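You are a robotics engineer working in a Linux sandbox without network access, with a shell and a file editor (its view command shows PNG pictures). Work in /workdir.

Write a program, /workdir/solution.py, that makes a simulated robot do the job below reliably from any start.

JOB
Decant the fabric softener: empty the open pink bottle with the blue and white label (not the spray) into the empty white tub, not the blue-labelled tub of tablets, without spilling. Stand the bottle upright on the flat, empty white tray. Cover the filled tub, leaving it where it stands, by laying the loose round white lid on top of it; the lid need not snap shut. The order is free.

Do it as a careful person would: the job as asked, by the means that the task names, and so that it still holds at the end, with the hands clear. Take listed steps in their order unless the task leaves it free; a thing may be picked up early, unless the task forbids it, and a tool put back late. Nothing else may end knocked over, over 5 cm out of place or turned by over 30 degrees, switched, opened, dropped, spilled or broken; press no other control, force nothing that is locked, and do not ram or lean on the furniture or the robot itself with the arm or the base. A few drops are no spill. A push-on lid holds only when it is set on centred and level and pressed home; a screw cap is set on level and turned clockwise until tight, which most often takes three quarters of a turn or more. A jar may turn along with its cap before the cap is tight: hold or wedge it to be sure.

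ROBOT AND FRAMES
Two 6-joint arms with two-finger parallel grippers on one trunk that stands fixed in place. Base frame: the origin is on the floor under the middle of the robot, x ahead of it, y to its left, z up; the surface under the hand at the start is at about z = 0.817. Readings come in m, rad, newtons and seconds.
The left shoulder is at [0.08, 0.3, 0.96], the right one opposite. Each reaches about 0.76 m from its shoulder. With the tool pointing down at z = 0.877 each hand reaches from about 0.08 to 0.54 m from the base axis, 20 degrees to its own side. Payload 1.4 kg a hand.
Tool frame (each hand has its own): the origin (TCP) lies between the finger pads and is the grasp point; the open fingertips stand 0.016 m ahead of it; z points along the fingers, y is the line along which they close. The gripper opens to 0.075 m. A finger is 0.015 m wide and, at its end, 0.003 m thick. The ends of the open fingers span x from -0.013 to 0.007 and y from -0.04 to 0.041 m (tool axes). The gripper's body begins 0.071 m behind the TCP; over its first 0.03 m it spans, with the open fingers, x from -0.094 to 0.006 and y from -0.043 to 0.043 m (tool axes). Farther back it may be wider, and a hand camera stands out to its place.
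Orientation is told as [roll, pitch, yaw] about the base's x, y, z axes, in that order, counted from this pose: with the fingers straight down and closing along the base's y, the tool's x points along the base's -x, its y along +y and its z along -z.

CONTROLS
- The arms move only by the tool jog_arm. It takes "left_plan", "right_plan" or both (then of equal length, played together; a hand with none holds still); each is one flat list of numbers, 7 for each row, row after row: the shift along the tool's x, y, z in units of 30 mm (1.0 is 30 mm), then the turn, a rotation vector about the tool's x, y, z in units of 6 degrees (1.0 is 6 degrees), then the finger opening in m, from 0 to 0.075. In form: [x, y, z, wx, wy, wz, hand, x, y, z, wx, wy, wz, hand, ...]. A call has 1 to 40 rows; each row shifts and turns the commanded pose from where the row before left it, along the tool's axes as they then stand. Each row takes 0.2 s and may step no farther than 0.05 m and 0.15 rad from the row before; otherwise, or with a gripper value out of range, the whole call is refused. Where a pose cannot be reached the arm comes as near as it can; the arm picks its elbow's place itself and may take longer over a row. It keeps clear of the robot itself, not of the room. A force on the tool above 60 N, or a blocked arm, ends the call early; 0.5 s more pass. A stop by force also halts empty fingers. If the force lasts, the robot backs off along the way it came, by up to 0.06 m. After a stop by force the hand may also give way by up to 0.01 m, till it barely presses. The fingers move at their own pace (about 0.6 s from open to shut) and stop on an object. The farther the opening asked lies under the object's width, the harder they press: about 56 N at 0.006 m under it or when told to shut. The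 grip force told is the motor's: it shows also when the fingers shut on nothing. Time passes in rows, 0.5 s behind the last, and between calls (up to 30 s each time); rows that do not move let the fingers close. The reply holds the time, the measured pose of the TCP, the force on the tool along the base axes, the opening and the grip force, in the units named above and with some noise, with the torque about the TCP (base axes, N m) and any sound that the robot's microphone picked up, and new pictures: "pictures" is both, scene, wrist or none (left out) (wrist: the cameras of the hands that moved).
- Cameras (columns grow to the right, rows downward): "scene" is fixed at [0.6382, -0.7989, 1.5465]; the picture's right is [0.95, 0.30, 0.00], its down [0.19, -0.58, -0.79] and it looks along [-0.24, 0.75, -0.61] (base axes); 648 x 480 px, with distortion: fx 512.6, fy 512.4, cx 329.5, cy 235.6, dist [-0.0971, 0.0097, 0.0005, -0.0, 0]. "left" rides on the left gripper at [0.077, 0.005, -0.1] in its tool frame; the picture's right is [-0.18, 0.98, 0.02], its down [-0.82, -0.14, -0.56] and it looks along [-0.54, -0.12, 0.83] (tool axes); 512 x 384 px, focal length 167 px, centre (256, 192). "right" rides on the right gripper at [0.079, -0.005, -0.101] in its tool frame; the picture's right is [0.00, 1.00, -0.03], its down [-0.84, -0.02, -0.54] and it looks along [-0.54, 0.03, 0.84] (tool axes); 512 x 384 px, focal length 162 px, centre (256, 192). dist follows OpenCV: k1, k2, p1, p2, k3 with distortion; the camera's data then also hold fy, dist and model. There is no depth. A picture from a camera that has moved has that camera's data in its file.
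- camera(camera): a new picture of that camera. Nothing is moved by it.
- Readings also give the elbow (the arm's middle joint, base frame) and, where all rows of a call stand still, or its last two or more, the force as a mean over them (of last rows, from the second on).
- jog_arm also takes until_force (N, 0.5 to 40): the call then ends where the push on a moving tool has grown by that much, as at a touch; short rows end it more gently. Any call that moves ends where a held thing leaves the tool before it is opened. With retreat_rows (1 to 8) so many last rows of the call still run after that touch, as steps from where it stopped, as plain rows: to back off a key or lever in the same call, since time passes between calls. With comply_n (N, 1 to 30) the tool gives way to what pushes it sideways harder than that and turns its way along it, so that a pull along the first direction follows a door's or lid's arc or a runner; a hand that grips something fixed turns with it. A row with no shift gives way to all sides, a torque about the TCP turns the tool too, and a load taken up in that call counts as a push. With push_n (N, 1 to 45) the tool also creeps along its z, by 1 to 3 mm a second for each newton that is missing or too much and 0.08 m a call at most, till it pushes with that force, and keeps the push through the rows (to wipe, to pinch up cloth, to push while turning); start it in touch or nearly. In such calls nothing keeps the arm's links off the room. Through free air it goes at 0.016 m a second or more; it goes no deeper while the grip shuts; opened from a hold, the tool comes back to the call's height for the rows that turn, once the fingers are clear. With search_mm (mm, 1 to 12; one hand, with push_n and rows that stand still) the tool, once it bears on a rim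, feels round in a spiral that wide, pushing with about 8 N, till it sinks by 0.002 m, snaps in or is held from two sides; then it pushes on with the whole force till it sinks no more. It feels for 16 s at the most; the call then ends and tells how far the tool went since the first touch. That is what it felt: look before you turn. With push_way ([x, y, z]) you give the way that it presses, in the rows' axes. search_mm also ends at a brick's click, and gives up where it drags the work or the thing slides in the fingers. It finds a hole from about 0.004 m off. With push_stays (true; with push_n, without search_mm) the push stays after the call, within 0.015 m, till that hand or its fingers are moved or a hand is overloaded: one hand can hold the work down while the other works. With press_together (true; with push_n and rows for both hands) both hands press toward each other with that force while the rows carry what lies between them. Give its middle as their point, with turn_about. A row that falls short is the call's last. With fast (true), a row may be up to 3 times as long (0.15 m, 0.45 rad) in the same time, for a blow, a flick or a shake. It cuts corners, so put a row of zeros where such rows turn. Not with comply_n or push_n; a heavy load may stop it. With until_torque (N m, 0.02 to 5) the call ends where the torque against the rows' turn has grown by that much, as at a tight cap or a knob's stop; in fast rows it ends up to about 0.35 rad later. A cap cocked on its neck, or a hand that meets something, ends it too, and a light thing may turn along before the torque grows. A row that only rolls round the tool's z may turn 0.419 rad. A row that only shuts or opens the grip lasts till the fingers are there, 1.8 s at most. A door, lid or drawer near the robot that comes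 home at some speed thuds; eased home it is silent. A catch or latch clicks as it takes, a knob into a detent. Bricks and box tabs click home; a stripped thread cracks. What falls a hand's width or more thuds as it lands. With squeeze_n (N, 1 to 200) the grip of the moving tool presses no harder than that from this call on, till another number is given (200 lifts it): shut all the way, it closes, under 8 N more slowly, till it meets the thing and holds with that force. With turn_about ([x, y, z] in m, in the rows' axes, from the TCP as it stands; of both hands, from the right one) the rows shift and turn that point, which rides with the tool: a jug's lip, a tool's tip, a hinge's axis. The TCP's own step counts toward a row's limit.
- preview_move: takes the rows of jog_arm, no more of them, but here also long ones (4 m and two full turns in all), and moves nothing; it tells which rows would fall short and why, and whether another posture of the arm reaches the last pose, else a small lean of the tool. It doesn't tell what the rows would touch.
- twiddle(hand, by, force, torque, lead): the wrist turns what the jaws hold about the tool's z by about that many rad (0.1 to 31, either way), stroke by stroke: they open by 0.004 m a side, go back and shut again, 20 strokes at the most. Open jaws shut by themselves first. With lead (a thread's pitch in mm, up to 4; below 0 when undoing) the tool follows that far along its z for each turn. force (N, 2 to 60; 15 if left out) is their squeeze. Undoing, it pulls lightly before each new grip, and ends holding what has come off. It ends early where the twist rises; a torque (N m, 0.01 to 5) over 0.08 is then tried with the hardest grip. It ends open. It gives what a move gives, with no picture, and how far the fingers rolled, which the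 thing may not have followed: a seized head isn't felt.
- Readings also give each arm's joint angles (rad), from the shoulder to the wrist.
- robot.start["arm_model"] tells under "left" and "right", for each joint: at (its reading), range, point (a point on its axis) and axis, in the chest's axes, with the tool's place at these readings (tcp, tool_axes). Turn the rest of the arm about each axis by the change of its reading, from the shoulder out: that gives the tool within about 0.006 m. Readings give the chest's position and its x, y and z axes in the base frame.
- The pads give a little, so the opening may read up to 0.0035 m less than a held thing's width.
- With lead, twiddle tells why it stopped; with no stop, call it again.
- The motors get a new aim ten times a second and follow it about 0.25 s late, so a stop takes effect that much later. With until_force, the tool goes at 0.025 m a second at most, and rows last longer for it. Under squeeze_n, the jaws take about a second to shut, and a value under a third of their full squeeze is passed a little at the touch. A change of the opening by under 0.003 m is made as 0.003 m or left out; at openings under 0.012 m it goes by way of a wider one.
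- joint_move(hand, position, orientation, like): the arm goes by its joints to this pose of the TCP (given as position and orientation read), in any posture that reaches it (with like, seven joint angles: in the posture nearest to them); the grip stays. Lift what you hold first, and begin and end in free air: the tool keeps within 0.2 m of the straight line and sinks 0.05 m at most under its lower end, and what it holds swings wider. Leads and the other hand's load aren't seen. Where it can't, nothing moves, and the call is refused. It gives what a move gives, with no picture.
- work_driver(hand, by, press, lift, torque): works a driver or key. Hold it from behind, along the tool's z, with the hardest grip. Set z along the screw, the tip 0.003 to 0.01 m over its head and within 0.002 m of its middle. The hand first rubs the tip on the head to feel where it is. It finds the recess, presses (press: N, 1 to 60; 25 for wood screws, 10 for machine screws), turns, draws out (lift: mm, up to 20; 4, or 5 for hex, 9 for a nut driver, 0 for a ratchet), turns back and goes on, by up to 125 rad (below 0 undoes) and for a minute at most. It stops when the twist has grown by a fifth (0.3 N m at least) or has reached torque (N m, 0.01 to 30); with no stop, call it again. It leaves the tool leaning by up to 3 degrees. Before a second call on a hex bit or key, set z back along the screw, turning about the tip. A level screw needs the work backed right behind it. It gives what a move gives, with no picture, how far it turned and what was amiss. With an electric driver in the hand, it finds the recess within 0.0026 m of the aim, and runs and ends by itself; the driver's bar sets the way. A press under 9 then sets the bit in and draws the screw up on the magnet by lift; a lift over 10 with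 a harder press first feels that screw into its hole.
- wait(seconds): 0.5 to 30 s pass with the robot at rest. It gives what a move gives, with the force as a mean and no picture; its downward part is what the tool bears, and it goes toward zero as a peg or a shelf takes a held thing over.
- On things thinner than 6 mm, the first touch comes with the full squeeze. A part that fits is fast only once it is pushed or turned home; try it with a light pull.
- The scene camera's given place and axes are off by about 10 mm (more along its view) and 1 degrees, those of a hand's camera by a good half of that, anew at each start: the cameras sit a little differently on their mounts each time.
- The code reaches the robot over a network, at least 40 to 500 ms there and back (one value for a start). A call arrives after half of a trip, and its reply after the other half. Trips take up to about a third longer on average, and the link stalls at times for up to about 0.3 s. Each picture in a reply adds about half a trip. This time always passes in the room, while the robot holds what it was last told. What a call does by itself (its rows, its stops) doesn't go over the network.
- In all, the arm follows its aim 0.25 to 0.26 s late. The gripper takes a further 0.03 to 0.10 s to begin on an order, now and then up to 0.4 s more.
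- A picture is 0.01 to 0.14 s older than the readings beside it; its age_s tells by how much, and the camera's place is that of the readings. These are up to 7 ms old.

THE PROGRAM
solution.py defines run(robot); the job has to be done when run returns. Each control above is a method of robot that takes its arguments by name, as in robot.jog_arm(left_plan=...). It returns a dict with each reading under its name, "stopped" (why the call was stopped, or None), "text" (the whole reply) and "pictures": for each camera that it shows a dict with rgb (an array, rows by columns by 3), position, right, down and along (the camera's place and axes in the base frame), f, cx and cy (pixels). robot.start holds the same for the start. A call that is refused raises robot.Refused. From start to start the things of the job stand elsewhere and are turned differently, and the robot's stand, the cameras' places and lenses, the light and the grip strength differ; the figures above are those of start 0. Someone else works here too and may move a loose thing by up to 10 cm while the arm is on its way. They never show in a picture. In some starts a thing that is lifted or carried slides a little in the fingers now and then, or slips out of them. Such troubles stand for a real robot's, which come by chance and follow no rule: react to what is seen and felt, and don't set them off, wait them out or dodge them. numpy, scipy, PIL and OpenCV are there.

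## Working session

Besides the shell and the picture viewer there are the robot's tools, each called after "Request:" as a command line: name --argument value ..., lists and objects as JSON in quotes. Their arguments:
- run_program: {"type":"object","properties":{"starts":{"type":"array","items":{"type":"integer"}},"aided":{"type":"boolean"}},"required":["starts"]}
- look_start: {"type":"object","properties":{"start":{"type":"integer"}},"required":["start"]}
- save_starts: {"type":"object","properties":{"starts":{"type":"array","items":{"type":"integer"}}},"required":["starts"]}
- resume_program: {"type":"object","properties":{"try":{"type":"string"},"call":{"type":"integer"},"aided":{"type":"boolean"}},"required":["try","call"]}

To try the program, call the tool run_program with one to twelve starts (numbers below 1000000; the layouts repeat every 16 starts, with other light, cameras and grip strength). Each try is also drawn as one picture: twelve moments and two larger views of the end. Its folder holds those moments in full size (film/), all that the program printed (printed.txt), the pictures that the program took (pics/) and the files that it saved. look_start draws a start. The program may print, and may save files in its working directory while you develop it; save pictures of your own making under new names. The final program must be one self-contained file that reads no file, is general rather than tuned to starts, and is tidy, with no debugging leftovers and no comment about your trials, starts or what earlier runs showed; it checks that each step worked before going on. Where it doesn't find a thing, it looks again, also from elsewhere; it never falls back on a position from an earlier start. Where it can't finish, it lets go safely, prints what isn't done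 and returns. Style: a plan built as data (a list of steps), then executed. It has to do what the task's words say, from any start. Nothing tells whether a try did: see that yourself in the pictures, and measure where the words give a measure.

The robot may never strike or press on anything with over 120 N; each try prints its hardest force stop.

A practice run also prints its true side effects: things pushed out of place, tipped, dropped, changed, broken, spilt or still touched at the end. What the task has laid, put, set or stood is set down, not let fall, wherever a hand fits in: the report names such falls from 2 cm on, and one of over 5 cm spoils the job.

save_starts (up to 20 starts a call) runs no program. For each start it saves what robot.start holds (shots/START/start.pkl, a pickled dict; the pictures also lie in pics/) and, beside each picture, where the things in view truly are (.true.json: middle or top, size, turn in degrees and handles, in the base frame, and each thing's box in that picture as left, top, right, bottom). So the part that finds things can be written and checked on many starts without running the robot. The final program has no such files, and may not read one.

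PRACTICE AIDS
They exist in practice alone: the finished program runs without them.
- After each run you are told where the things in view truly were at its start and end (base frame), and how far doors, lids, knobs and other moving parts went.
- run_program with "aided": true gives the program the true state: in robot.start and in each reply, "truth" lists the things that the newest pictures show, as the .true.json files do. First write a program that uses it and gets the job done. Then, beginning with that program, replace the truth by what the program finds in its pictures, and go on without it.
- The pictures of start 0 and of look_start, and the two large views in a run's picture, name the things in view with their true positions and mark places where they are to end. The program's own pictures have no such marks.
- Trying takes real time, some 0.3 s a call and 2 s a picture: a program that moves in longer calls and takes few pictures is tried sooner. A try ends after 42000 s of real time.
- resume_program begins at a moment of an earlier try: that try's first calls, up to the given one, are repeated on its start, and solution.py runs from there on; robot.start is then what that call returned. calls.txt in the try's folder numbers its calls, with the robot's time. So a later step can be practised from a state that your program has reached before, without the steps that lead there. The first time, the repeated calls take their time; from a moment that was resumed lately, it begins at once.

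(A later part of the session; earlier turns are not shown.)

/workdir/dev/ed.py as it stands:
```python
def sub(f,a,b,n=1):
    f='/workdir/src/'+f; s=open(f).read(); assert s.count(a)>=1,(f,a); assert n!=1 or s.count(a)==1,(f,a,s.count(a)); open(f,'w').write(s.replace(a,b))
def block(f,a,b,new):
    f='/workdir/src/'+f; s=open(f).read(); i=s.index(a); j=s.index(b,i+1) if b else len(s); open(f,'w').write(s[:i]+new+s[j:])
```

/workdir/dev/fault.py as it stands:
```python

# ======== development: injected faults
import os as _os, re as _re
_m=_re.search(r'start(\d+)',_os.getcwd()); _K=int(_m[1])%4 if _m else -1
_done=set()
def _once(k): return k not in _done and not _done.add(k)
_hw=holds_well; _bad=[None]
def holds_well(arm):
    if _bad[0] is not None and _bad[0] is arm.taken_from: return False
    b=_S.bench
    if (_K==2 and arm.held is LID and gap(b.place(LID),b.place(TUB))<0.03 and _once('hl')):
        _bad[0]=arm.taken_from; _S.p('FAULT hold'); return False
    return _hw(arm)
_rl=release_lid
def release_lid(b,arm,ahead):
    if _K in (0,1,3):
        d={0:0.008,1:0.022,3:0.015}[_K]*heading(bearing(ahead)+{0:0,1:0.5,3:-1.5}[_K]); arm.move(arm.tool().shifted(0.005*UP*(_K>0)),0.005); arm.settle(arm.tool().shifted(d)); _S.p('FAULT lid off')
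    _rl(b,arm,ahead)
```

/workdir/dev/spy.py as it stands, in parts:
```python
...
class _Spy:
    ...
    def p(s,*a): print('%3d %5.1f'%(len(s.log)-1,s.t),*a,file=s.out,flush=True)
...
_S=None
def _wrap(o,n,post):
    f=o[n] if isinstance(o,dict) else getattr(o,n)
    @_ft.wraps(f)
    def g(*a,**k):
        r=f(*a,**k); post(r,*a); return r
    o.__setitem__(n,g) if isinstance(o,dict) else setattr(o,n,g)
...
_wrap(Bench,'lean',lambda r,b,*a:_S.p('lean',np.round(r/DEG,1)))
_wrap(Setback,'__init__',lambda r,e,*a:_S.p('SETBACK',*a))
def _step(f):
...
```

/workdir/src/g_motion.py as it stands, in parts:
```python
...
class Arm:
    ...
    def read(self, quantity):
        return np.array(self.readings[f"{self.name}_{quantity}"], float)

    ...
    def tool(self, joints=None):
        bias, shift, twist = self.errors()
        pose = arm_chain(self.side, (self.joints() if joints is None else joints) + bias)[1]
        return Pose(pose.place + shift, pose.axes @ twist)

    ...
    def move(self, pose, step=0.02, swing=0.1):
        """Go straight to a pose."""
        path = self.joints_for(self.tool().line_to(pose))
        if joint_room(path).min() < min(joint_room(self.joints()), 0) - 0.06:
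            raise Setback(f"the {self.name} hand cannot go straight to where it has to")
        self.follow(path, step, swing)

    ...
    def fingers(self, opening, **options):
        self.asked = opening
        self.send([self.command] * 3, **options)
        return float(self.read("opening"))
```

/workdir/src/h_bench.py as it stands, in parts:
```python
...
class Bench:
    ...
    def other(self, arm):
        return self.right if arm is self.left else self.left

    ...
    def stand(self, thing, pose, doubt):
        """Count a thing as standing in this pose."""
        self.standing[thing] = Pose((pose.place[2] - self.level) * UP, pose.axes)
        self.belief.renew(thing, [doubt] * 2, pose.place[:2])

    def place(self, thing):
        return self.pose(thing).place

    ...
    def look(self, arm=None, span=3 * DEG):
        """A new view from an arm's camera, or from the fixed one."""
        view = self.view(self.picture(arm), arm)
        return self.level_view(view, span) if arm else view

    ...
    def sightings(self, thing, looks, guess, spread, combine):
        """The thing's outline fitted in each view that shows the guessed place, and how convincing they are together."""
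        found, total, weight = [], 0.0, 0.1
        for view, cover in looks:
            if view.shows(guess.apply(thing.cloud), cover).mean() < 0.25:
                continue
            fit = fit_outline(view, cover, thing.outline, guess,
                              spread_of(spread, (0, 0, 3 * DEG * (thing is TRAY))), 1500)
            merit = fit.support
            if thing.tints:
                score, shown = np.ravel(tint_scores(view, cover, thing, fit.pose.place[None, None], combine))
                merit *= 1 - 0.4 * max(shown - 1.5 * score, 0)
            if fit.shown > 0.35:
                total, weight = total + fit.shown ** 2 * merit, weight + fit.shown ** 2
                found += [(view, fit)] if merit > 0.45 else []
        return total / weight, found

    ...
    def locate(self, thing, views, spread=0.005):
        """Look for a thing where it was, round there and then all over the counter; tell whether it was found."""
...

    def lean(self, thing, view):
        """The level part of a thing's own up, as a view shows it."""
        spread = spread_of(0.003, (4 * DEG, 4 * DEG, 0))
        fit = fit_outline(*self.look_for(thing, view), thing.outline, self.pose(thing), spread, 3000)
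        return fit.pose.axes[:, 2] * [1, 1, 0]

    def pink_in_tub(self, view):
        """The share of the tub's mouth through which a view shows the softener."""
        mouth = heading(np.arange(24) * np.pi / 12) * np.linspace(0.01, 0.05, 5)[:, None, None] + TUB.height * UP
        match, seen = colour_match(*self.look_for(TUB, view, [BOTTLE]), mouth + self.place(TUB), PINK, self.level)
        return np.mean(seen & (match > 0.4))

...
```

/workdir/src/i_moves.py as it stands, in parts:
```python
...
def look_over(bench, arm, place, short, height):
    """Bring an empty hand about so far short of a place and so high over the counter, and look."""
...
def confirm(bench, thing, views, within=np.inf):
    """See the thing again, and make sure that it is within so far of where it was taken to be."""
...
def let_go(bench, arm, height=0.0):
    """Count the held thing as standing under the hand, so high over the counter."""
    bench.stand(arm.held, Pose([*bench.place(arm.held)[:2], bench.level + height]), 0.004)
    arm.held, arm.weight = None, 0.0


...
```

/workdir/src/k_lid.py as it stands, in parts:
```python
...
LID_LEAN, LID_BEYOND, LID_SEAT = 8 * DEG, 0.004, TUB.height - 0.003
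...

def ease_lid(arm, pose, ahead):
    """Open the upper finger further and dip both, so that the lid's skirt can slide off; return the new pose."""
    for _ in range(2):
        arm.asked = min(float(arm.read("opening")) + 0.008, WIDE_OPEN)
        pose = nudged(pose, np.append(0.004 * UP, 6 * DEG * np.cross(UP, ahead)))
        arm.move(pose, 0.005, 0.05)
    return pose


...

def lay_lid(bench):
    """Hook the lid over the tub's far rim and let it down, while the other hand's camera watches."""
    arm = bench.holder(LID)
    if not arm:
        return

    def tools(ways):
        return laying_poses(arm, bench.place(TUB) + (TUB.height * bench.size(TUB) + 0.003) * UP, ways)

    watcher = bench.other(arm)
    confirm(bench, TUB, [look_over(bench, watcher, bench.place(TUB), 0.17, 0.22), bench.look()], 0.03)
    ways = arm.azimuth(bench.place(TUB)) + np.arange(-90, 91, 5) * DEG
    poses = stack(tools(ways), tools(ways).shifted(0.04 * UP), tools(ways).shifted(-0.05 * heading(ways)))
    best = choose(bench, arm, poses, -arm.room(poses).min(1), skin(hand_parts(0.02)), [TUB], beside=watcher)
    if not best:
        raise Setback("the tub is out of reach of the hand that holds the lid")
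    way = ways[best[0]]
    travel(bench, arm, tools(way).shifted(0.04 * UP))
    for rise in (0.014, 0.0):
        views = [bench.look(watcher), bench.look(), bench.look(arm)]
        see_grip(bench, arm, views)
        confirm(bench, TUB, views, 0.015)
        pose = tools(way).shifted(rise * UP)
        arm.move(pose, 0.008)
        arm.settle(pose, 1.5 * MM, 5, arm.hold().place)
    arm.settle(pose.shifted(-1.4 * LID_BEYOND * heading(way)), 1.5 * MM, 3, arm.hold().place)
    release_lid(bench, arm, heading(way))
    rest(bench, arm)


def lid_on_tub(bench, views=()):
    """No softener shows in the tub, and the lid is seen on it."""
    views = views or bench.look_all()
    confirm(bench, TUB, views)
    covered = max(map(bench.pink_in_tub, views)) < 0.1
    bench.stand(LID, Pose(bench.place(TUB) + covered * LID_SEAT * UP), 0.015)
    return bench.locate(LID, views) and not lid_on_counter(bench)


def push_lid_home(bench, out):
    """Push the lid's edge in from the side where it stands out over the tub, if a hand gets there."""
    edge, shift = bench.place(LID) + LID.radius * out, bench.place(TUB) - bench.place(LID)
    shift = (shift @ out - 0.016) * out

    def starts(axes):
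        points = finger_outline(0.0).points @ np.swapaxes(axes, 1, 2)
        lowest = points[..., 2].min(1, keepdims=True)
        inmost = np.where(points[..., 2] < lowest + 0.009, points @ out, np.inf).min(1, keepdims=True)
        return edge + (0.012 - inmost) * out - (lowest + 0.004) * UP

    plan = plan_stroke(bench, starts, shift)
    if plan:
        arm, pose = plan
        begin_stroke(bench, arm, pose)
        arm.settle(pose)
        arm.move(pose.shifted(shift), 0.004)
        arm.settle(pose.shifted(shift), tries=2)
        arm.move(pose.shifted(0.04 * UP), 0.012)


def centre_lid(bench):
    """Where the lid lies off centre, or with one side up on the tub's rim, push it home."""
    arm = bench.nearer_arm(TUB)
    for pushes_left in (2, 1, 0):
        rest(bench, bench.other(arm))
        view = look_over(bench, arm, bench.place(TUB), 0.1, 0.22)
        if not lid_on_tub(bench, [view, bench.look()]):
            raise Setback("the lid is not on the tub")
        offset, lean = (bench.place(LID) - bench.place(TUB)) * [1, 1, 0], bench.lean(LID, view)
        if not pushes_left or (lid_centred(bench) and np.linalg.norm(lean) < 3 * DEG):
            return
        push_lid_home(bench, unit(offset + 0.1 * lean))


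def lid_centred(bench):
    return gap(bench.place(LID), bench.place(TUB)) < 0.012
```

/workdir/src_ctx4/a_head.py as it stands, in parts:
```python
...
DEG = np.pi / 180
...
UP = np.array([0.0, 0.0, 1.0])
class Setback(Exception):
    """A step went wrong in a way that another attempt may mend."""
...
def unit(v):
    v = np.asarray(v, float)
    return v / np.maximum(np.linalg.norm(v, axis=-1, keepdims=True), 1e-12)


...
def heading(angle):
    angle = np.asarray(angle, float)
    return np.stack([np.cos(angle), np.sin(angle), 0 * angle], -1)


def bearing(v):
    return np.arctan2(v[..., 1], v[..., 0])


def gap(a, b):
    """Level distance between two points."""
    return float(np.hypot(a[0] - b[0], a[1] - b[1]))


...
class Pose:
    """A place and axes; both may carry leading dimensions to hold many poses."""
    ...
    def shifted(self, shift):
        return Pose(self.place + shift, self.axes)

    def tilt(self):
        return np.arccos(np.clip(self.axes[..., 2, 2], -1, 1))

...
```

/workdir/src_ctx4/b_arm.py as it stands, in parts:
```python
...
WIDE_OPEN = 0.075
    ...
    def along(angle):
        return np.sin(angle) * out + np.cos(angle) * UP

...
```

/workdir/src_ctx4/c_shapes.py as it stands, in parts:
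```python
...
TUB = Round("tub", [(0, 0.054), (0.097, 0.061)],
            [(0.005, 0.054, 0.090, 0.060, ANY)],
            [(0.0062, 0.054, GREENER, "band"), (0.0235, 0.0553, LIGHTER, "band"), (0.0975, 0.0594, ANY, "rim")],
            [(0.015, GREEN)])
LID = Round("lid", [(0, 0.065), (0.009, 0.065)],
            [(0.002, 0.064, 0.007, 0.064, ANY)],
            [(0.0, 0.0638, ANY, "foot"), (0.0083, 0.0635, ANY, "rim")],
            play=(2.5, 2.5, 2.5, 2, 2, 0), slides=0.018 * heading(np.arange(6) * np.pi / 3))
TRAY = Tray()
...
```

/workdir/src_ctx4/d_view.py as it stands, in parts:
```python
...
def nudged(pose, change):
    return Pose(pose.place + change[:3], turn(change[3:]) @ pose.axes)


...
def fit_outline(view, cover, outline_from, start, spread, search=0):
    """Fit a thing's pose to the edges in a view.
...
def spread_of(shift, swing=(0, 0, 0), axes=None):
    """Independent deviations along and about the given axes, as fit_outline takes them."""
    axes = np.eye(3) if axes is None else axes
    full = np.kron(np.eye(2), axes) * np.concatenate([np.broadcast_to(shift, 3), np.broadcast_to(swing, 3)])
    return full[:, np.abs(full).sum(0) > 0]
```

Request:
run_program --starts '[128,137,138,135]' --aided true

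```text
start 128: the program ran to its end; ended at 277 s after 208 calls; force stops 0; side effects: none; picture: runs/022_start128/film.png
truly, at the start (base frame, m): pink softener bottle middle [0.628, 0.057, 0.911], turned 9.0 degrees; soap paste tub middle [0.509, -0.071, 0.866], turned 144.0 degrees; enamel soap tray middle [0.615, 0.24, 0.825], turned 156.0 degrees; lid middle [0.465, -0.332, 0.822], turned 175.0 degrees; scrub brush middle [0.701, -0.168, 0.836], turned -150.0 degrees; jaw of peg tray one middle [0.774, 0.192, 0.826], turned to -0.0 degrees (shut 0.0, open 17.0); red clothes peg middle [0.783, 0.188, 0.826], turned -98.0 degrees; jaw of peg tray two middle [0.766, 0.101, 0.826], turned to -0.0 degrees (shut 0.0, open 17.0); jaw of peg tray three middle [0.804, 0.189, 0.826], turned to -0.0 degrees (shut 0.0, open 17.0); beige clothes peg middle [0.776, 0.099, 0.826], turned -93.0 degrees; green clothes peg middle [0.813, 0.186, 0.826], turned -95.0 degrees; tablet drawer middle [0.698, 0.516, 0.646], slid to 0.0 (shut 0.0, open 0.368); wad of soap ends middle [0.762, -0.559, 0.839], turned -95.0 degrees
truly, at the end (base frame, m): pink softener bottle middle [0.615, 0.241, 0.915], turned 26.0 degrees; soap paste tub middle [0.498, -0.074, 0.866], turned 144.0 degrees; enamel soap tray middle [0.615, 0.24, 0.825], turned 156.0 degrees; lid middle [0.498, -0.074, 0.914], turned -158.0 degrees
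truly, parts that move: jaw of peg tray one turns from 0 (shut) to 17 (open) degrees: -0 at the start, -0 to -0 on the way, -0 at the end; jaw of peg tray two turns from 0 (shut) to 17 (open) degrees: -0 at the start, -0 to -0 on the way, -0 at the end; jaw of peg tray three turns from 0 (shut) to 17 (open) degrees: -0 at the start, -0 to -0 on the way, -0 at the end; tablet drawer slides from 0 (shut) to 368 (open) mm: 0 at the start, 0 to 0 on the way, 0 at the end; jaw of peg tray four turns from 0 (shut) to 17 (open) degrees: -0 at the start, -0 to -0 on the way, -0 at the end; jaw of peg tray six turns from 0 (shut) to 17 (open) degrees: -0 at the start, -0 to -0 on the way, -0 at the end; jaw of peg tray five turns from 0 (shut) to 17 (open) degrees: -0 at the start, -0 to -0 on the way, -0 at the end; jaw of peg tray seven turns from 0 (shut) to 17 (open) degrees: -0 at the start, -0 to -0 on the way, -0 at the end
Done.

start 137: the program ran to its end; ended at 363 s after 218 calls; force stops 0; side effects: none; picture: runs/022_start137/film.png
truly, at the start (base frame, m): pink softener bottle middle [0.546, 0.134, 0.914], turned 166.0 degrees; soap paste tub middle [0.563, -0.004, 0.869], turned -1.0 degrees; enamel soap tray middle [0.542, 0.263, 0.828], turned -180.0 degrees; lid middle [0.512, -0.272, 0.825], turned -178.0 degrees; jaw of peg tray one middle [0.757, 0.283, 0.829], turned to -0.0 degrees (shut 0.0, open 17.0); red clothes peg middle [0.766, 0.281, 0.829], turned -91.0 degrees; scrub brush middle [0.717, -0.11, 0.839], turned -52.0 degrees; jaw of peg tray two middle [0.76, 0.193, 0.829], turned to -0.0 degrees (shut 0.0, open 17.0); beige clothes peg middle [0.769, 0.192, 0.829], turned -86.0 degrees; jaw of peg tray three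 middle [0.789, 0.284, 0.829], turned to -0.0 degrees (shut 0.0, open 17.0); green clothes peg middle [0.798, 0.283, 0.829], turned -88.0 degrees; jaw of peg tray four middle [0.792, 0.195, 0.829], turned to -0.0 degrees (shut 0.0, open 17.0); peg tray middle [0.809, 0.238, 0.838], turned -88.0 degrees; yellow clothes peg middle [0.801, 0.193, 0.829], turned -90.0 degrees; jaw of peg tray five middle [0.819, 0.285, 0.829], turned to -0.0 degrees (shut 0.0, open 17.0); blue soap bar middle [0.745, 0.051, 0.835], turned -34.0 degrees
truly, at the end (base frame, m): pink softener bottle middle [0.545, 0.263, 0.918], turned -180.0 degrees; soap paste tub middle [0.564, -0.004, 0.869], turned -1.0 degrees; enamel soap tray middle [0.542, 0.263, 0.828], turned -180.0 degrees; lid middle [0.563, -0.004, 0.918], turned -153.0 degrees
truly, parts that move: jaw of peg tray one turns from 0 (shut) to 17 (open) degrees: -0 at the start, -0 to -0 on the way, -0 at the end; jaw of peg tray two turns from 0 (shut) to 17 (open) degrees: -0 at the start, -0 to -0 on the way, -0 at the end; jaw of peg tray three turns from 0 (shut) to 17 (open) degrees: -0 at the start, -0 to -0 on the way, -0 at the end; jaw of peg tray four turns from 0 (shut) to 17 (open) degrees: -0 at the start, -0 to -0 on the way, -0 at the end; jaw of peg tray five turns from 0 (shut) to 17 (open) degrees: -0 at the start, -0 to -0 on the way, -0 at the end; jaw of peg tray six turns from 0 (shut) to 17 (open) degrees: -0 at the start, -0 to -0 on the way, -0 at the end; right counter door turns from 0 (shut) to 105 (open) degrees: 0 at the start, 0 to 0 on the way, 0 at the end
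Done.

start 138: the program ran to its end; ended at 336 s after 245 calls; force stops 0; side effects: none; picture: runs/022_start138/film.png
truly, at the start (base frame, m): pink softener bottle middle [0.702, -0.044, 0.917], turned -87.0 degrees; soap paste tub middle [0.589, -0.207, 0.872], turned -170.0 degrees; enamel soap tray middle [0.659, 0.175, 0.831], turned -11.0 degrees; lid middle [0.494, -0.386, 0.828], turned 174.0 degrees; scrub brush middle [0.771, -0.307, 0.842], turned -72.0 degrees; tablet drawer middle [0.741, 0.458, 0.652], slid to 0.0 (shut 0.0, open 0.368)
truly, at the end (base frame, m): pink softener bottle middle [0.63, 0.169, 0.921], turned -69.0 degrees; soap paste tub middle [0.581, -0.211, 0.872], turned -170.0 degrees; enamel soap tray middle [0.659, 0.175, 0.831], turned -11.0 degrees; lid middle [0.58, -0.211, 0.92], turned -176.0 degrees
truly, parts that move: tablet drawer slides from 0 (shut) to 368 (open) mm: 0 at the start, 0 to 0 on the way, 0 at the end; jaw of peg tray one turns from 0 (shut) to 17 (open) degrees: -0 at the start, -0 to -0 on the way, -0 at the end; jaw of peg tray two turns from 0 (shut) to 17 (open) degrees: -0 at the start, -0 to -0 on the way, -0 at the end; jaw of peg tray four turns from 0 (shut) to 17 (open) degrees: -0 at the start, -0 to -0 on the way, -0 at the end; jaw of peg tray six turns from 0 (shut) to 17 (open) degrees: -0 at the start, -0 to -0 on the way, -0 at the end; jaw of peg tray eight turns from 0 (shut) to 17 (open) degrees: -0 at the start, -0 to -0 on the way, -0 at the end; jaw of peg tray three turns from 0 (shut) to 17 (open) degrees: -0 at the start, -0 to -0 on the way, -0 at the end; jaw of peg tray five turns from 0 (shut) to 17 (open) degrees: -0 at the start, -0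 to -0 on the way, -0 at the end
Setback: the lid has slid in the fingers
Setback: the right hand cannot go straight to where it has to
Done.

start 135: the program ran to its end; ended at 278 s after 225 calls; force stops 0; side effects: none; picture: runs/022_start135/film.png
truly, at the start (base frame, m): pink softener bottle middle [0.509, 0.081, 0.908], turned -67.0 degrees; soap paste tub middle [0.573, -0.097, 0.862], turned 92.0 degrees; enamel soap tray middle [0.54, 0.242, 0.822], turned -161.0 degrees; lid middle [0.523, -0.269, 0.819], turned -176.0 degrees; jaw of peg tray one middle [0.753, 0.293, 0.823], turned to -0.0 degrees (shut 0.0, open 17.0); red clothes peg middle [0.763, 0.291, 0.823], turned -90.0 degrees; jaw of peg tray two middle [0.759, 0.203, 0.823], turned to -0.0 degrees (shut 0.0, open 17.0); beige clothes peg middle [0.768, 0.202, 0.823], turned -85.0 degrees; jaw of peg tray three middle [0.783, 0.295, 0.823], turned to -0.0 degrees (shut 0.0, open 17.0); green clothes peg middle [0.792, 0.294, 0.823], turned -87.0 degrees; jaw of peg tray four middle [0.789, 0.205, 0.823], turned to -0.0 degrees (shut 0.0, open 17.0); peg tray middle [0.805, 0.249, 0.831], turned -86.0 degrees; blue soap bar middle [0.736, 0.065, 0.829], turned -93.0 degrees; yellow clothes peg middle [0.798, 0.203, 0.823], turned -89.0 degrees; jaw of peg tray five middle [0.813, 0.297, 0.823], turned to -0.0 degrees (shut 0.0, open 17.0); red clothes peg middle [0.822, 0.296, 0.823], turned -84.0 degrees
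truly, at the end (base frame, m): pink softener bottle middle [0.543, 0.239, 0.912], turned -49.0 degrees; soap paste tub middle [0.568, -0.097, 0.862], turned 90.0 degrees; enamel soap tray middle [0.54, 0.242, 0.822], turned -161.0 degrees; lid middle [0.567, -0.097, 0.911], turned -164.0 degrees
truly, parts that move: jaw of peg tray one turns from 0 (shut) to 17 (open) degrees: -0 at the start, -0 to -0 on the way, -0 at the end; jaw of peg tray two turns from 0 (shut) to 17 (open) degrees: -0 at the start, -0 to -0 on the way, -0 at the end; jaw of peg tray three turns from 0 (shut) to 17 (open) degrees: -0 at the start, -0 to -0 on the way, -0 at the end; jaw of peg tray four turns from 0 (shut) to 17 (open) degrees: -0 at the start, -0 to -0 on the way, -0 at the end; jaw of peg tray five turns from 0 (shut) to 17 (open) degrees: -0 at the start, -0 to -0 on the way, -0 at the end; jaw of peg tray six turns from 0 (shut) to 17 (open) degrees: -0 at the start, -0 to -0 on the way, -0 at the end; jaw of peg tray eight turns from 0 (shut) to 17 (open) degrees: -0 at the start, -0 to -0 on the way, -0 at the end; right counter door turns from 0 (shut) to 105 (open) degrees: 0 at the start, 0 to 0 on the way, 0 at the end
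Done.
```

```bash
cd /workdir && for s in 128 137 135; do echo == $s; n=$(grep -n "FAULT lid off" runs/022_start$s/trace.txt | head -1 | cut -d: -f1); sed -n "$n,\$p" runs/022_start$s/trace.txt | grep -v "pink\|<<\|clear" | sed 's/ tilt 0.0//' | cut -c1-130; done; echo == 138;  n=$(grep -n "FAULT hold" runs/022_start138/trace.txt | head -1 | cut -d: -f1); sed -n "$n,\$p" runs/022_start138/trace.txt | grep -v "pink\|<<\|clear\|locate bottle\|locate tray" | sed 's/ tilt 0.0//' | cut -c1-130
```

```text
== 128
168 217.7 FAULT lid off
173 222.8 locate tub True l0.80/0.5 s0.78/0.4 [ 0.512 -0.071  0.864] err [ 4.  0. -2.] ttilt 0
176 225.6 locate tub True l0.80/0.5 s0.78/0.4 [ 0.512 -0.071  0.864] err [ 4.  0. -2.] ttilt 0
179 228.3 locate tub True l0.81/0.5 s0.78/0.4 [ 0.512 -0.071  0.864] err [ 4.  0. -2.] ttilt 0
182 231.0 locate tub True l0.81/0.5 s0.78/0.4 [ 0.512 -0.071  0.864] err [ 4.  0. -2.] ttilt 0
183 236.7 >> lid_on_tub
186 236.7 locate tub True l0.82/0.5 s0.77/0.4 r0.82/0.5 [ 0.512 -0.071  0.864] err [ 4.  0. -2.] ttilt 0
186 236.7 locate lid True s0.51/1.0 l0.69/0.9 r0.72/1.0 [ 0.52  -0.071  0.914] err [-2. -3. -3.] ttilt 6
186 236.7 >> centre_lid
190 245.4 locate tub True r0.74/0.5 s0.78/0.4 [ 0.512 -0.071  0.864] err [ 4.  0. -2.] ttilt 0
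190 245.4 locate lid True r0.71/1.0 s0.63/1.0 [ 0.522 -0.068  0.914] err [ 0. -0. -3.] ttilt 6
190 245.4 lean [4.6 1.4 0. ]
193 249.2 locate lid True r0.81/0.6 s0.61/0.5 [ 0.522 -0.07   0.915] err [ 0. -2. -2.] ttilt 6
194 254.8 fingers right 0.0 [ 0.597 -0.046  0.95 ] az 27 pitch 50 10.3
199 261.5 settle right 1.6 w 0.0 room 0.58
201 265.6 settle right 0.9 w -0.4 room 0.80
205 270.2 locate tub True r0.75/0.7 s0.67/0.5 [ 0.511 -0.071  0.864] err [13.  3. -2.] ttilt 0
205 270.2 locate lid True r0.75/1.0 s0.64/1.0 [ 0.506 -0.071  0.914] err [8. 3. 0.] ttilt 0
205 270.2 lean [ 2.7 -0.3  0. ]
205 270.2 >> lid_centred
206 273.0 fingers left 0.0747 [0.299 0.379 1.049] az -16 pitch 59 0.1
208 277.4 fingers right 0.0745 [ 0.298 -0.38   1.048] az 15 pitch 59 0.0
208 277.4 cpu 46
== 137
175 278.2 FAULT lid off
180 284.0 locate tub True s0.85/0.5 l0.84/0.5 [ 0.566 -0.004  0.868] err [ 2.  0. -1.] ttilt 0
183 287.9 locate tub True s0.82/0.5 l0.84/0.5 [ 0.566 -0.004  0.868] err [ 2.  0. -1.] ttilt 0
186 291.5 locate tub True s0.81/0.5 l0.83/0.5 [ 0.566 -0.004  0.868] err [ 2.  0. -1.] ttilt 0
189 295.0 locate tub True s0.79/0.5 l0.83/0.6 [ 0.566 -0.004  0.868] err [ 2.  0. -1.] ttilt 0
192 298.6 locate tub True s0.79/0.5 l0.83/0.6 [ 0.566 -0.004  0.868] err [ 2.  0. -1.] ttilt 0
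193 305.2 >> lid_on_tub
196 305.2 locate tub True s0.79/0.5 l0.82/0.6 r0.78/0.6 [ 0.566 -0.004  0.868] err [ 2.  0. -1.] ttilt 0
196 305.2 locate lid True l0.54/1.0 r0.74/1.0 [0.569 0.001 0.918] err [ -9. -12.  -2.] ttilt 7
196 305.2 >> centre_lid
200 316.2 locate tub True r0.77/0.5 s0.84/0.5 [ 0.566 -0.004  0.868] err [ 2.  0. -1.] ttilt 0
200 316.2 locate lid True r0.59/1.0 [0.57  0.001 0.918] err [ -8. -12.  -2.] ttilt 7
200 316.2 lean [4.5 5.2 0. ]
204 326.7 locate lid True l0.46/1.0 s0.51/0.4 [0.572 0.004 0.918] err [-6. -9. -2.] ttilt 7
205 333.6 fingers left 0.0 [0.621 0.063 0.952] az -30 pitch 46 10.3
208 338.6 settle left 1.1 w 1.5 room 0.61
210 342.8 settle left 1.3 w -0.1 room 0.67
215 353.4 locate tub True r0.76/0.5 s0.85/0.5 [ 0.566 -0.004  0.868] err [ 2. -0. -1.] ttilt 0
215 353.4 locate lid True r0.75/1.0 s0.47/1.0 [ 0.567 -0.004  0.918] err [4. 0. 0.] ttilt 0
215 353.4 lean [-1.1  0.4  0. ]
215 353.4 >> lid_centred
216 357.3 fingers left 0.0746 [0.298 0.381 1.051] az -15 pitch 58 0.1
218 362.9 fingers right 0.075 [ 0.3   -0.382  1.049] az 16 pitch 58 0.1
218 362.9 cpu 48
== 135
184 220.7 FAULT lid off
189 225.5 locate tub True l0.85/0.5 [ 0.573 -0.098  0.862] err [ 1.  2. -0.] ttilt 0
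192 227.9 locate tub True l0.85/0.5 [ 0.573 -0.098  0.862] err [ 1.  2. -0.] ttilt 0
195 230.2 locate tub True l0.85/0.5 [ 0.573 -0.098  0.862] err [ 1.  2. -0.] ttilt 0
198 232.5 locate tub True l0.85/0.5 [ 0.573 -0.098  0.862] err [1. 2. 0.] ttilt 0
199 237.5 >> lid_on_tub
202 237.5 locate tub True l0.83/0.5 r0.83/0.5 [ 0.573 -0.098  0.862] err [ 1.  2. -0.] ttilt 0
202 237.5 locate lid True s0.60/1.0 l0.77/1.0 r0.57/1.0 [ 0.578 -0.103  0.912] err [-4.  2. -2.] ttilt 6
202 237.5 >> centre_lid
206 246.1 locate tub True r0.76/0.5 s0.79/0.4 [ 0.573 -0.099  0.862] err [1. 1. 0.] ttilt 0
206 246.1 locate lid True r0.59/1.0 s0.61/0.9 [ 0.579 -0.102  0.912] err [-3.  3. -2.] ttilt 6
206 246.1 lean [ 4.6 -3.1  0. ]
209 250.1 locate lid True r0.71/0.5 [ 0.578 -0.104  0.913] err [-4.  1. -1.] ttilt 6
210 255.6 fingers right 0.0 [ 0.65  -0.141  0.945] az 21 pitch 49 13.2
215 261.9 settle right 1.4 w 0.4 room 0.45
218 266.9 settle right 0.8 w -0.0 room 0.61
222 271.1 locate tub True s0.81/0.4 [ 0.572 -0.099  0.863] err [ 4. -2.  1.] ttilt 0
222 271.1 locate lid True r0.69/1.0 s0.61/0.8 [ 0.567 -0.097  0.912] err [0. 0. 1.] ttilt 0
222 271.1 lean [-0.  -0.6  0. ]
222 271.1 >> lid_centred
223 274.0 fingers left 0.0751 [0.301 0.378 1.051] az -16 pitch 58 0.0
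225 278.2 fingers right 0.0751 [ 0.299 -0.38   1.049] az 15 pitch 58 0.0
225 278.2 cpu 46
== 138
162 206.0 FAULT hold
162 206.0 SETBACK the lid has slid in the fingers
162 206.0 >> secure_loads
166 208.9 hold True r0.92/0.6 l0.81/0.8 s0.74/0.8 [ 0.593 -0.209  0.965] tilt 10.2 err [-1. -1. -0.] ttilt 10 tcp in thing [-54.  
169 219.6 fingers right 0.0355 [ 0.435 -0.383  0.839] az 28 pitch 7 0.1
170 221.6 >> withdraw
170 221.6 SETBACK the right hand cannot go straight to where it has to
170 221.6 >> survey
175 229.5 locate tub True r0.71/1.0 s0.73/1.0 l0.76/1.0 [ 0.592 -0.208  0.87 ] err [ 3. -1. -2.] ttilt 0
175 229.5 locate lid True s0.77/1.0 r0.66/0.6 l0.89/0.7 [ 0.491 -0.389  0.826] err [-1. -2. -2.] ttilt 0
175 229.5 >> draw_lid_out
179 239.0 locate lid True r0.80/1.0 s0.74/0.8 [ 0.491 -0.39   0.826] err [-1. -3. -2.] ttilt 0
179 239.0 >> lid_at_hand
179 239.0 >> take_lid
182 244.7 locate lid True s0.77/1.0 r0.77/0.6 [ 0.491 -0.39   0.826] err [-1. -3. -2.] ttilt 0
184 248.5 settle right 0.4 w -0.8 room 0.11
186 251.2 settle right 0.9 w -0.5 room 0.14
187 253.8 fingers right 0.0096 [ 0.429 -0.383  0.832] az 27 pitch 7 30.6
191 256.2 hold True r0.93/0.5 l0.80/0.8 s0.78/0.8 [ 0.488 -0.39   0.881] tilt 7.3 err [-3. -4.  0.] ttilt 8 tcp in thing [-58.   8
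191 256.2 >> lid_lifted
191 256.2 >> lay_lid
194 262.9 locate tub True l0.78/1.0 s0.72/1.0 [ 0.591 -0.209  0.87 ] err [ 2. -2. -2.] ttilt 0
198 268.3 hold True l0.80/0.8 s0.77/0.8 r0.95/0.5 [ 0.596 -0.209  0.967] tilt 8.7 err [-0. -3.  0.] ttilt 9 tcp in thing [-56.   8
198 268.3 locate tub True r0.71/0.9 l0.76/0.9 s0.68/0.4 [ 0.592 -0.209  0.87 ] err [ 3. -2. -2.] ttilt 0
200 273.8 settle right 0.7 w 2.0 room 0.50
203 273.8 hold True l0.82/0.8 s0.75/0.8 r0.96/0.5 [ 0.596 -0.209  0.94 ] tilt 8.0 err [-1. -3.  1.] ttilt 9 tcp in thing [-56.   7
203 273.8 locate tub True r0.68/0.7 l0.78/0.7 [ 0.592 -0.209  0.87 ] err [ 3. -2. -2.] ttilt 0
204 277.6 settle right 0.6 w 1.9 room 0.45
207 281.0 settle right 1.2 w -0.4 room 0.43
212 286.1 locate tub True l0.80/0.5 [ 0.592 -0.209  0.87 ] err [ 3. -2. -2.] ttilt 0
215 288.6 locate tub True l0.80/0.5 [ 0.592 -0.209  0.87 ] err [ 3. -2. -2.] ttilt 0
218 291.1 locate tub True l0.79/0.5 s0.79/0.4 [ 0.592 -0.209  0.87 ] err [ 3. -2. -2.] ttilt 0
221 293.6 locate tub True l0.79/0.5 s0.74/0.5 [ 0.592 -0.209  0.87 ] err [ 3. -2. -2.] ttilt 0
222 299.1 >> lid_on_tub
225 299.1 locate tub True l0.78/0.5 s0.77/0.5 r0.81/0.5 [ 0.591 -0.209  0.87 ] err [ 2. -2. -2.] ttilt 0
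225 299.1 locate lid True s0.59/1.0 l0.58/1.0 r0.64/0.6 [ 0.594 -0.205  0.92 ] err [-1. -0. -3.] ttilt 5
225 299.1 >> centre_lid
229 308.4 locate tub True r0.75/0.5 s0.78/0.5 [ 0.591 -0.209  0.87 ] err [ 2. -2. -2.] ttilt 0
229 308.4 locate lid True r0.69/1.0 s0.66/1.0 [ 0.596 -0.207  0.92 ] err [ 1. -2. -3.] ttilt 5
229 308.4 lean [4.2 1.6 0. ]
232 312.1 locate lid True s0.75/0.9 r0.66/0.5 [ 0.594 -0.207  0.92 ] err [-1. -2. -3.] ttilt 5
233 317.4 fingers right 0.0 [ 0.673 -0.171  0.95 ] az -20 pitch 40 0.0
235 320.3 settle right 1.4 w 1.1 room 0.37
238 324.9 settle right 0.4 w -1.0 room 0.62
242 329.4 locate tub True r0.74/0.6 s0.72/0.6 [ 0.591 -0.209  0.87 ] err [10.  2. -2.] ttilt 0
242 329.4 locate lid True r0.74/1.0 s0.64/0.9 [ 0.585 -0.212  0.92 ] err [ 5. -1. -0.] ttilt 0
242 329.4 lean [-0.3 -0.3  0. ]
242 329.4 >> lid_centred
243 332.0 fingers left 0.0749 [0.3   0.378 1.049] az -15 pitch 58 0.0
245 335.9 fingers right 0.0749 [ 0.3   -0.381  1.049] az 14 pitch 59 0.1
245 335.9 cpu 54
```

```bash
cd /workdir && python3 - <<'E'
import sys; sys.path.insert(0,'dev')
from ed import *
block('k_lid.py','def ease_lid(','def lay_lid(','''def see_covered_tub(bench, views):
    """See where the tub is, counting the lid as lying on it and both as perhaps shifted a little."""
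    bench.stand(TUB, bench.pose(TUB), 0.008)
    bench.stand(LID, Pose(bench.place(TUB) + LID_SEAT * UP), 0.015)
    bench.locate(TUB, views)


def ease_lid(arm, pose, ahead):
    """Open the upper finger further and dip both, so that the lid's skirt can slide off; return the new pose."""
    for _ in range(2):
        arm.asked = min(arm.asked + 0.007, WIDE_OPEN)
        pose = nudged(pose, np.append(0.004 * UP, 5 * DEG * np.cross(UP, ahead)))
        arm.move(pose, 0.005, 0.05)
    return pose


def release_lid(bench, arm, ahead):
    """Draw the lower finger out from under the lid bit by bit, and ease the lid off if the tub comes along."""
    arm.fingers(0.015)
    let_go(bench, arm, LID_SEAT)
    pose, tub = arm.tool(), bench.place(TUB)
    for _ in range(9):
        pose = pose.shifted(0.009 * (0.1 * UP - ahead))
        arm.move(pose, 0.005)
        see_covered_tub(bench, [bench.look(bench.other(arm)), bench.look()])
        if gap(pose.place, bench.place(TUB)) > LID.radius + 0.035:
            return
        if gap(tub, bench.place(TUB)) > 0.005:
            pose, tub = ease_lid(arm, pose, ahead), bench.place(TUB)


''')
sub('k_lid.py','''    confirm(bench, TUB, views)
    covered''','''    see_covered_tub(bench, views)
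    covered''')
sub('k_lid.py','shift @ out - 0.016','shift @ out - 0.017')
sub('k_lid.py','(0.012 - inmost)','(0.015 - inmost)')
sub('k_lid.py','''        view = look_over(bench, arm, bench.place(TUB), 0.1, 0.22)
        if not lid_on_tub(bench, [view, bench.look()]):
            raise Setback("the lid is not on the tub")
        offset, lean = (bench.place(LID) - bench.place(TUB)) * [1, 1, 0], bench.lean(LID, view)
        if not pushes_left or (lid_centred(bench) and np.linalg.norm(lean) < 3 * DEG):
            return
        push_lid_home(bench, unit(offset + 0.1 * lean))
''','''        if not lid_on_tub(bench, [look_over(bench, arm, bench.place(TUB), 0.1, 0.22), bench.look()]):
            raise Setback("the lid is not on the tub")
        lid = bench.pose(LID)
        if not pushes_left or (lid_centred(bench) and lid.tilt() < 3 * DEG):
            return
        push_lid_home(bench, heading(bearing(lid.place + 0.1 * lid.axes[:, 2] - bench.place(TUB))))
''')
block('h_bench.py','    def lean(self','    def pink_in_tub','')
sub('h_bench.py','''        found, total, weight = [], 0.0, 0.1
''','''        found, total, weight = [], 0.0, 0.1
        may_lean = guess.place[2] > self.level + 0.02
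        spread = spread_of(spread, DEG * np.array([3 * may_lean, 3 * may_lean, 3 * (thing is TRAY)]))
''')
sub('h_bench.py','''            fit = fit_outline(view, cover, thing.outline, guess,
                              spread_of(spread, (0, 0, 3 * DEG * (thing is TRAY))), 1500)
''','''            fit = fit_outline(view, cover, thing.outline, guess, spread, 8000 if may_lean else 1500)
''')
E
sed -i "/_wrap(Bench,'lean'/d" dev/spy.py
python3 - <<'E'
s=open('/workdir/dev/spy.py').read()
s=s.replace("_wrap(Setback,","_wrap(globals(),'ease_lid',lambda r,*a:_S.p('EASED'))\n_wrap(globals(),'push_lid_home',lambda r,*a:_S.p('PUSHED'))\n_wrap(Setback,")
open('/workdir/dev/spy.py','w').write(s)
E
dev/build.sh spy.py fault.py; cd dev; python3 mock.py 0 1
```

```text
0 1s l:b p19 a-0 | tilt130 | r:l p12 a38 | Done.
1 1s l:b p14 a-0 | tilt124 | r:l p14 a33 | Done.
```

Request:
run_program --starts '[128,129,132,135]' --aided true

```text
start 128: the program ran to its end; ended at 315 s after 246 calls; force stops 0; side effects: none; picture: runs/023_start128/film.png
truly, at the start (base frame, m): pink softener bottle middle [0.628, 0.057, 0.911], turned 9.0 degrees; soap paste tub middle [0.509, -0.071, 0.866], turned 144.0 degrees; enamel soap tray middle [0.615, 0.24, 0.825], turned 156.0 degrees; lid middle [0.465, -0.332, 0.822], turned 175.0 degrees; scrub brush middle [0.701, -0.168, 0.836], turned -150.0 degrees; jaw of peg tray one middle [0.774, 0.192, 0.826], turned to -0.0 degrees (shut 0.0, open 17.0); red clothes peg middle [0.783, 0.188, 0.826], turned -98.0 degrees; jaw of peg tray two middle [0.766, 0.101, 0.826], turned to -0.0 degrees (shut 0.0, open 17.0); jaw of peg tray three middle [0.804, 0.189, 0.826], turned to -0.0 degrees (shut 0.0, open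 17.0); beige clothes peg middle [0.776, 0.099, 0.826], turned -93.0 degrees; green clothes peg middle [0.813, 0.186, 0.826], turned -95.0 degrees; tablet drawer middle [0.698, 0.516, 0.646], slid to 0.0 (shut 0.0, open 0.368); wad of soap ends middle [0.762, -0.559, 0.839], turned -95.0 degrees
truly, at the end (base frame, m): pink softener bottle middle [0.619, 0.238, 0.915], turned 37.0 degrees; soap paste tub middle [0.518, -0.071, 0.866], turned 141.0 degrees; enamel soap tray middle [0.615, 0.24, 0.825], turned 156.0 degrees; lid middle [0.525, -0.108, 0.916], turned 165.0 degrees
truly, parts that move: jaw of peg tray one turns from 0 (shut) to 17 (open) degrees: -0 at the start, -0 to -0 on the way, -0 at the end; jaw of peg tray two turns from 0 (shut) to 17 (open) degrees: -0 at the start, -0 to -0 on the way, -0 at the end; jaw of peg tray three turns from 0 (shut) to 17 (open) degrees: -0 at the start, -0 to -0 on the way, -0 at the end; tablet drawer slides from 0 (shut) to 368 (open) mm: 0 at the start, 0 to 0 on the way, 0 at the end; jaw of peg tray four turns from 0 (shut) to 17 (open) degrees: -0 at the start, -0 to -0 on the way, -0 at the end; jaw of peg tray six turns from 0 (shut) to 17 (open) degrees: -0 at the start, -0 to -0 on the way, -0 at the end; jaw of peg tray five turns from 0 (shut) to 17 (open) degrees: -0 at the start, -0 to -0 on the way, -0 at the end; jaw of peg tray seven turns from 0 (shut) to 17 (open) degrees: -0 at the start, -0 to -0 on the way, -0 at the end
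Setback: the tub is out of reach of the hand that holds the lid
Setback: the tub is out of reach of the hand that holds the lid
Setback: the tub is out of reach of the hand that holds the lid
Setback: the tub is out of reach of the hand that holds the lid
Setback: the tub is out of reach of the hand that holds the lid
Setback: the right arm stopped short (out of reach)
Setback: the right hand cannot go straight to where it has to
Not done: lay the lid on the tub; centre the lid; bring the hands clear

start 129: the program ran to its end; ended at 280 s after 230 calls; force stops 0; side effects: none; picture: runs/023_start129/film.png
truly, at the start (base frame, m): pink softener bottle middle [0.556, 0.148, 0.904], turned 100.0 degrees; soap paste tub middle [0.628, -0.097, 0.859], turned -146.0 degrees; enamel soap tray middle [0.648, 0.295, 0.818], turned 155.0 degrees; lid middle [0.516, -0.284, 0.815], turned 177.0 degrees; jaw of peg tray one middle [0.812, 0.247, 0.819], turned to -0.0 degrees (shut 0.0, open 17.0); red clothes peg middle [0.82, 0.244, 0.819], turned -97.0 degrees; jaw of peg tray two middle [0.806, 0.157, 0.819], turned to -0.0 degrees (shut 0.0, open 17.0); scrub brush middle [0.823, -0.18, 0.829], turned -89.0 degrees; beige clothes peg middle [0.815, 0.154, 0.819], turned -91.0 degrees
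truly, at the end (base frame, m): pink softener bottle middle [0.649, 0.295, 0.908], turned 117.0 degrees; soap paste tub middle [0.63, -0.098, 0.859], turned -147.0 degrees; enamel soap tray middle [0.648, 0.295, 0.818], turned 155.0 degrees; lid middle [0.643, -0.098, 0.91], turned 124.0 degrees
truly, parts that move: jaw of peg tray one turns from 0 (shut) to 17 (open) degrees: -0 at the start, -0 to -0 on the way, -0 at the end; jaw of peg tray two turns from 0 (shut) to 17 (open) degrees: -0 at the start, -0 to -0 on the way, -0 at the end; jaw of peg tray four turns from 0 (shut) to 17 (open) degrees: -0 at the start, -0 to -0 on the way, -0 at the end; jaw of peg tray three turns from 0 (shut) to 17 (open) degrees: -0 at the start, -0 to -0 on the way, -0 at the end; jaw of peg tray six turns from 0 (shut) to 17 (open) degrees: -0 at the start, -0 to -0 on the way, -0 at the end; jaw of peg tray eight turns from 0 (shut) to 17 (open) degrees: -0 at the start, -0 to -0 on the way, -0 at the end; jaw of peg tray five turns from 0 (shut) to 17 (open) degrees: -0 at the start, -0 to -0 on the way, -0 at the end; jaw of peg tray seven turns from 0 (shut) to 17 (open) degrees: -0 at the start, -0 to -0 on the way, -0 at the end
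Setback: the right hand has no free way
Done.

start 132: the program ran to its end; ended at 236 s after 204 calls; force stops 0; side effects: none; picture: runs/023_start132/film.png
truly, at the start (base frame, m): pink softener bottle middle [0.662, 0.149, 0.917], turned 107.0 degrees; soap paste tub middle [0.533, -0.047, 0.872], turned -165.0 degrees; enamel soap tray middle [0.538, 0.395, 0.831], turned -57.0 degrees; lid middle [0.525, -0.258, 0.828], turned -175.0 degrees; jaw of peg tray one middle [0.74, 0.31, 0.832], turned to -0.0 degrees (shut 0.0, open 17.0); red clothes peg middle [0.75, 0.309, 0.832], turned -87.0 degrees; jaw of peg tray two middle [0.748, 0.22, 0.832], turned to -0.0 degrees (shut 0.0, open 17.0); beige clothes peg middle [0.757, 0.22, 0.832], turned -82.0 degrees; jaw of peg tray three middle [0.771, 0.313, 0.832], turned to -0.0 degrees (shut 0.0, open 17.0); green clothes peg middle [0.78, 0.312, 0.832], turned -84.0 degrees; jaw of peg tray four middle [0.779, 0.223, 0.832], turned to -0.0 degrees (shut 0.0, open 17.0); yellow clothes peg middle [0.788, 0.222, 0.832], turned -86.0 degrees; peg tray middle [0.794, 0.268, 0.84], turned -85.0 degrees; jaw of peg tray five middle [0.801, 0.315, 0.832], turned to -0.0 degrees (shut 0.0, open 17.0); red clothes peg middle [0.81, 0.315, 0.832], turned -81.0 degrees; jaw of peg tray six middle [0.808, 0.226, 0.832], turned to -0.0 degrees (shut 0.0, open 17.0)
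truly, at the end (base frame, m): pink softener bottle middle [0.538, 0.394, 0.921], turned 138.0 degrees; soap paste tub middle [0.522, -0.052, 0.872], turned -164.0 degrees; enamel soap tray middle [0.538, 0.395, 0.831], turned -57.0 degrees; lid middle [0.522, -0.052, 0.92], turned -157.0 degrees
truly, parts that move: jaw of peg tray one turns from 0 (shut) to 17 (open) degrees: -0 at the start, -0 to -0 on the way, -0 at the end; jaw of peg tray two turns from 0 (shut) to 17 (open) degrees: -0 at the start, -0 to -0 on the way, -0 at the end; jaw of peg tray three turns from 0 (shut) to 17 (open) degrees: -0 at the start, -0 to -0 on the way, -0 at the end; jaw of peg tray four turns from 0 (shut) to 17 (open) degrees: -0 at the start, -0 to -0 on the way, -0 at the end; jaw of peg tray five turns from 0 (shut) to 17 (open) degrees: -0 at the start, -0 to -0 on the way, -0 at the end; jaw of peg tray six turns from 0 (shut) to 17 (open) degrees: -0 at the start, -0 to -0 on the way, -0 at the end; jaw of peg tray eight turns from 0 (shut) to 17 (open) degrees: -0 at the start, -0 to -0 on the way, -0 at the end; jaw of peg tray seven turns from 0 (shut) to 17 (open) degrees: -0 at the start, -0 to -0 on the way, -0 at the end
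Done.

start 135: the program ran to its end; ended at 266 s after 216 calls; force stops 0; side effects: none; picture: runs/023_start135/film.png
truly, at the start (base frame, m): pink softener bottle middle [0.509, 0.081, 0.908], turned -67.0 degrees; soap paste tub middle [0.573, -0.097, 0.862], turned 92.0 degrees; enamel soap tray middle [0.54, 0.242, 0.822], turned -161.0 degrees; lid middle [0.523, -0.269, 0.819], turned -176.0 degrees; jaw of peg tray one middle [0.753, 0.293, 0.823], turned to -0.0 degrees (shut 0.0, open 17.0); red clothes peg middle [0.763, 0.291, 0.823], turned -90.0 degrees; jaw of peg tray two middle [0.759, 0.203, 0.823], turned to -0.0 degrees (shut 0.0, open 17.0); beige clothes peg middle [0.768, 0.202, 0.823], turned -85.0 degrees; jaw of peg tray three middle [0.783, 0.295, 0.823], turned to -0.0 degrees (shut 0.0, open 17.0); green clothes peg middle [0.792, 0.294, 0.823], turned -87.0 degrees; jaw of peg tray four middle [0.789, 0.205, 0.823], turned to -0.0 degrees (shut 0.0, open 17.0); peg tray middle [0.805, 0.249, 0.831], turned -86.0 degrees; blue soap bar middle [0.736, 0.065, 0.829], turned -93.0 degrees; yellow clothes peg middle [0.798, 0.203, 0.823], turned -89.0 degrees; jaw of peg tray five middle [0.813, 0.297, 0.823], turned to -0.0 degrees (shut 0.0, open 17.0); red clothes peg middle [0.822, 0.296, 0.823], turned -84.0 degrees
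truly, at the end (base frame, m): pink softener bottle middle [0.545, 0.239, 0.912], turned -52.0 degrees; soap paste tub middle [0.567, -0.101, 0.862], turned 89.0 degrees; enamel soap tray middle [0.54, 0.242, 0.822], turned -161.0 degrees; lid middle [0.567, -0.101, 0.911], turned -167.0 degrees
truly, parts that move: jaw of peg tray one turns from 0 (shut) to 17 (open) degrees: -0 at the start, -0 to -0 on the way, -0 at the end; jaw of peg tray two turns from 0 (shut) to 17 (open) degrees: -0 at the start, -0 to -0 on the way, -0 at the end; jaw of peg tray three turns from 0 (shut) to 17 (open) degrees: -0 at the start, -0 to -0 on the way, -0 at the end; jaw of peg tray four turns from 0 (shut) to 17 (open) degrees: -0 at the start, -0 to -0 on the way, -0 at the end; jaw of peg tray five turns from 0 (shut) to 17 (open) degrees: -0 at the start, -0 to -0 on the way, -0 at the end; jaw of peg tray six turns from 0 (shut) to 17 (open) degrees: -0 at the start, -0 to -0 on the way, -0 at the end; jaw of peg tray eight turns from 0 (shut) to 17 (open) degrees: -0 at the start, -0 to -0 on the way, -0 at the end; right counter door turns from 0 (shut) to 105 (open) degrees: 0 at the start, 0 to 0 on the way, 0 at the end
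Done.
```

```bash
cd /workdir && s=128; n=$(grep -n "FAULT lid off" runs/023_start$s/trace.txt | head -1 | cut -d: -f1); sed -n "$n,\$p" runs/023_start$s/trace.txt | grep -v "<<\|clear\|locate bottle\|locate tray" | sed 's/ tilt 0.0//' | cut -c1-130 | head -42; s=129; echo; n=$(grep -n ">> lid_on_tub" runs/023_start$s/trace.txt | head -1 | cut -d: -f1); sed -n "$n,\$p" runs/023_start$s/trace.txt | grep -v "<<\|clear\|locate bottle\|locate tray\|pink" | sed 's/ tilt 0.0//' | cut -c1-130 | head -30; grep -c "EASED" runs/023*/trace.txt;  grep -c "PUSHED" runs/023*/trace.txt
```

```text
234 294.2 FAULT lid off
235 295.5 fingers right 0.0147 [ 0.488 -0.035  0.934] az -13 pitch 1 0.0
238 297.0 locate tub True s0.78/0.5 [ 0.519 -0.07   0.864] err [ 2.  1. -2.] ttilt 0
240 300.8 EASED
241 302.1 SETBACK the right arm stopped short (out of reach)
242 303.2 SETBACK the right hand cannot go straight to where it has to
244 308.0 fingers left 0.0747 [0.297 0.379 1.05 ] az -15 pitch 58 0.0
246 315.4 fingers right 0.075 [ 0.3   -0.379  1.051] az 16 pitch 58 0.2
246 315.4 cpu 65

214 258.4 >> lid_on_tub
217 258.4 locate tub True s0.77/0.5 l0.83/0.5 r0.83/0.5 [ 0.632 -0.096  0.858] err [ 2.  2. -1.] ttilt 0
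217 258.4 locate lid True s0.60/1.0 r0.86/1.0 l0.83/0.9 [ 0.642 -0.095  0.908] tilt 9.8 err [-1.  3. -2.] ttilt 6
217 258.4 >> centre_lid
221 268.7 locate tub True r0.83/0.5 s0.77/0.5 [ 0.633 -0.094  0.858] err [ 3.  4. -1.] ttilt 0
221 268.7 locate lid True r0.92/1.0 s0.69/1.0 [ 0.644 -0.094  0.908] tilt 5.6 err [ 1.  4. -2.] ttilt 6
221 268.7 PUSHED
224 271.0 locate tub True r0.82/0.5 s0.77/0.5 [ 0.633 -0.094  0.858] err [ 3.  4. -1.] ttilt 0
224 271.0 locate lid True s0.68/1.0 r0.89/1.0 [ 0.644 -0.094  0.909] tilt 7.0 err [ 1.  4. -1.] ttilt 6
224 271.0 PUSHED
227 273.2 locate tub True r0.81/0.5 s0.75/0.5 [ 0.633 -0.095  0.859] err [ 3.  3. -0.] ttilt 0
227 273.2 locate lid True r0.89/1.0 s0.68/1.0 [ 0.644 -0.095  0.909] tilt 5.9 err [ 1.  3. -1.] ttilt 6
227 273.2 >> lid_centred
228 275.6 fingers left 0.075 [0.299 0.379 1.051] az -15 pitch 58 0.1
230 280.3 fingers right 0.075 [ 0.299 -0.379  1.053] az 16 pitch 58 0.1
230 280.3 cpu 53
runs/023_start128/trace.txt:1
runs/023_start129/trace.txt:0
runs/023_start132/trace.txt:1
runs/023_start135/trace.txt:1
runs/023_start128/trace.txt:0
runs/023_start129/trace.txt:2
runs/023_start132/trace.txt:0
runs/023_start135/trace.txt:1
```

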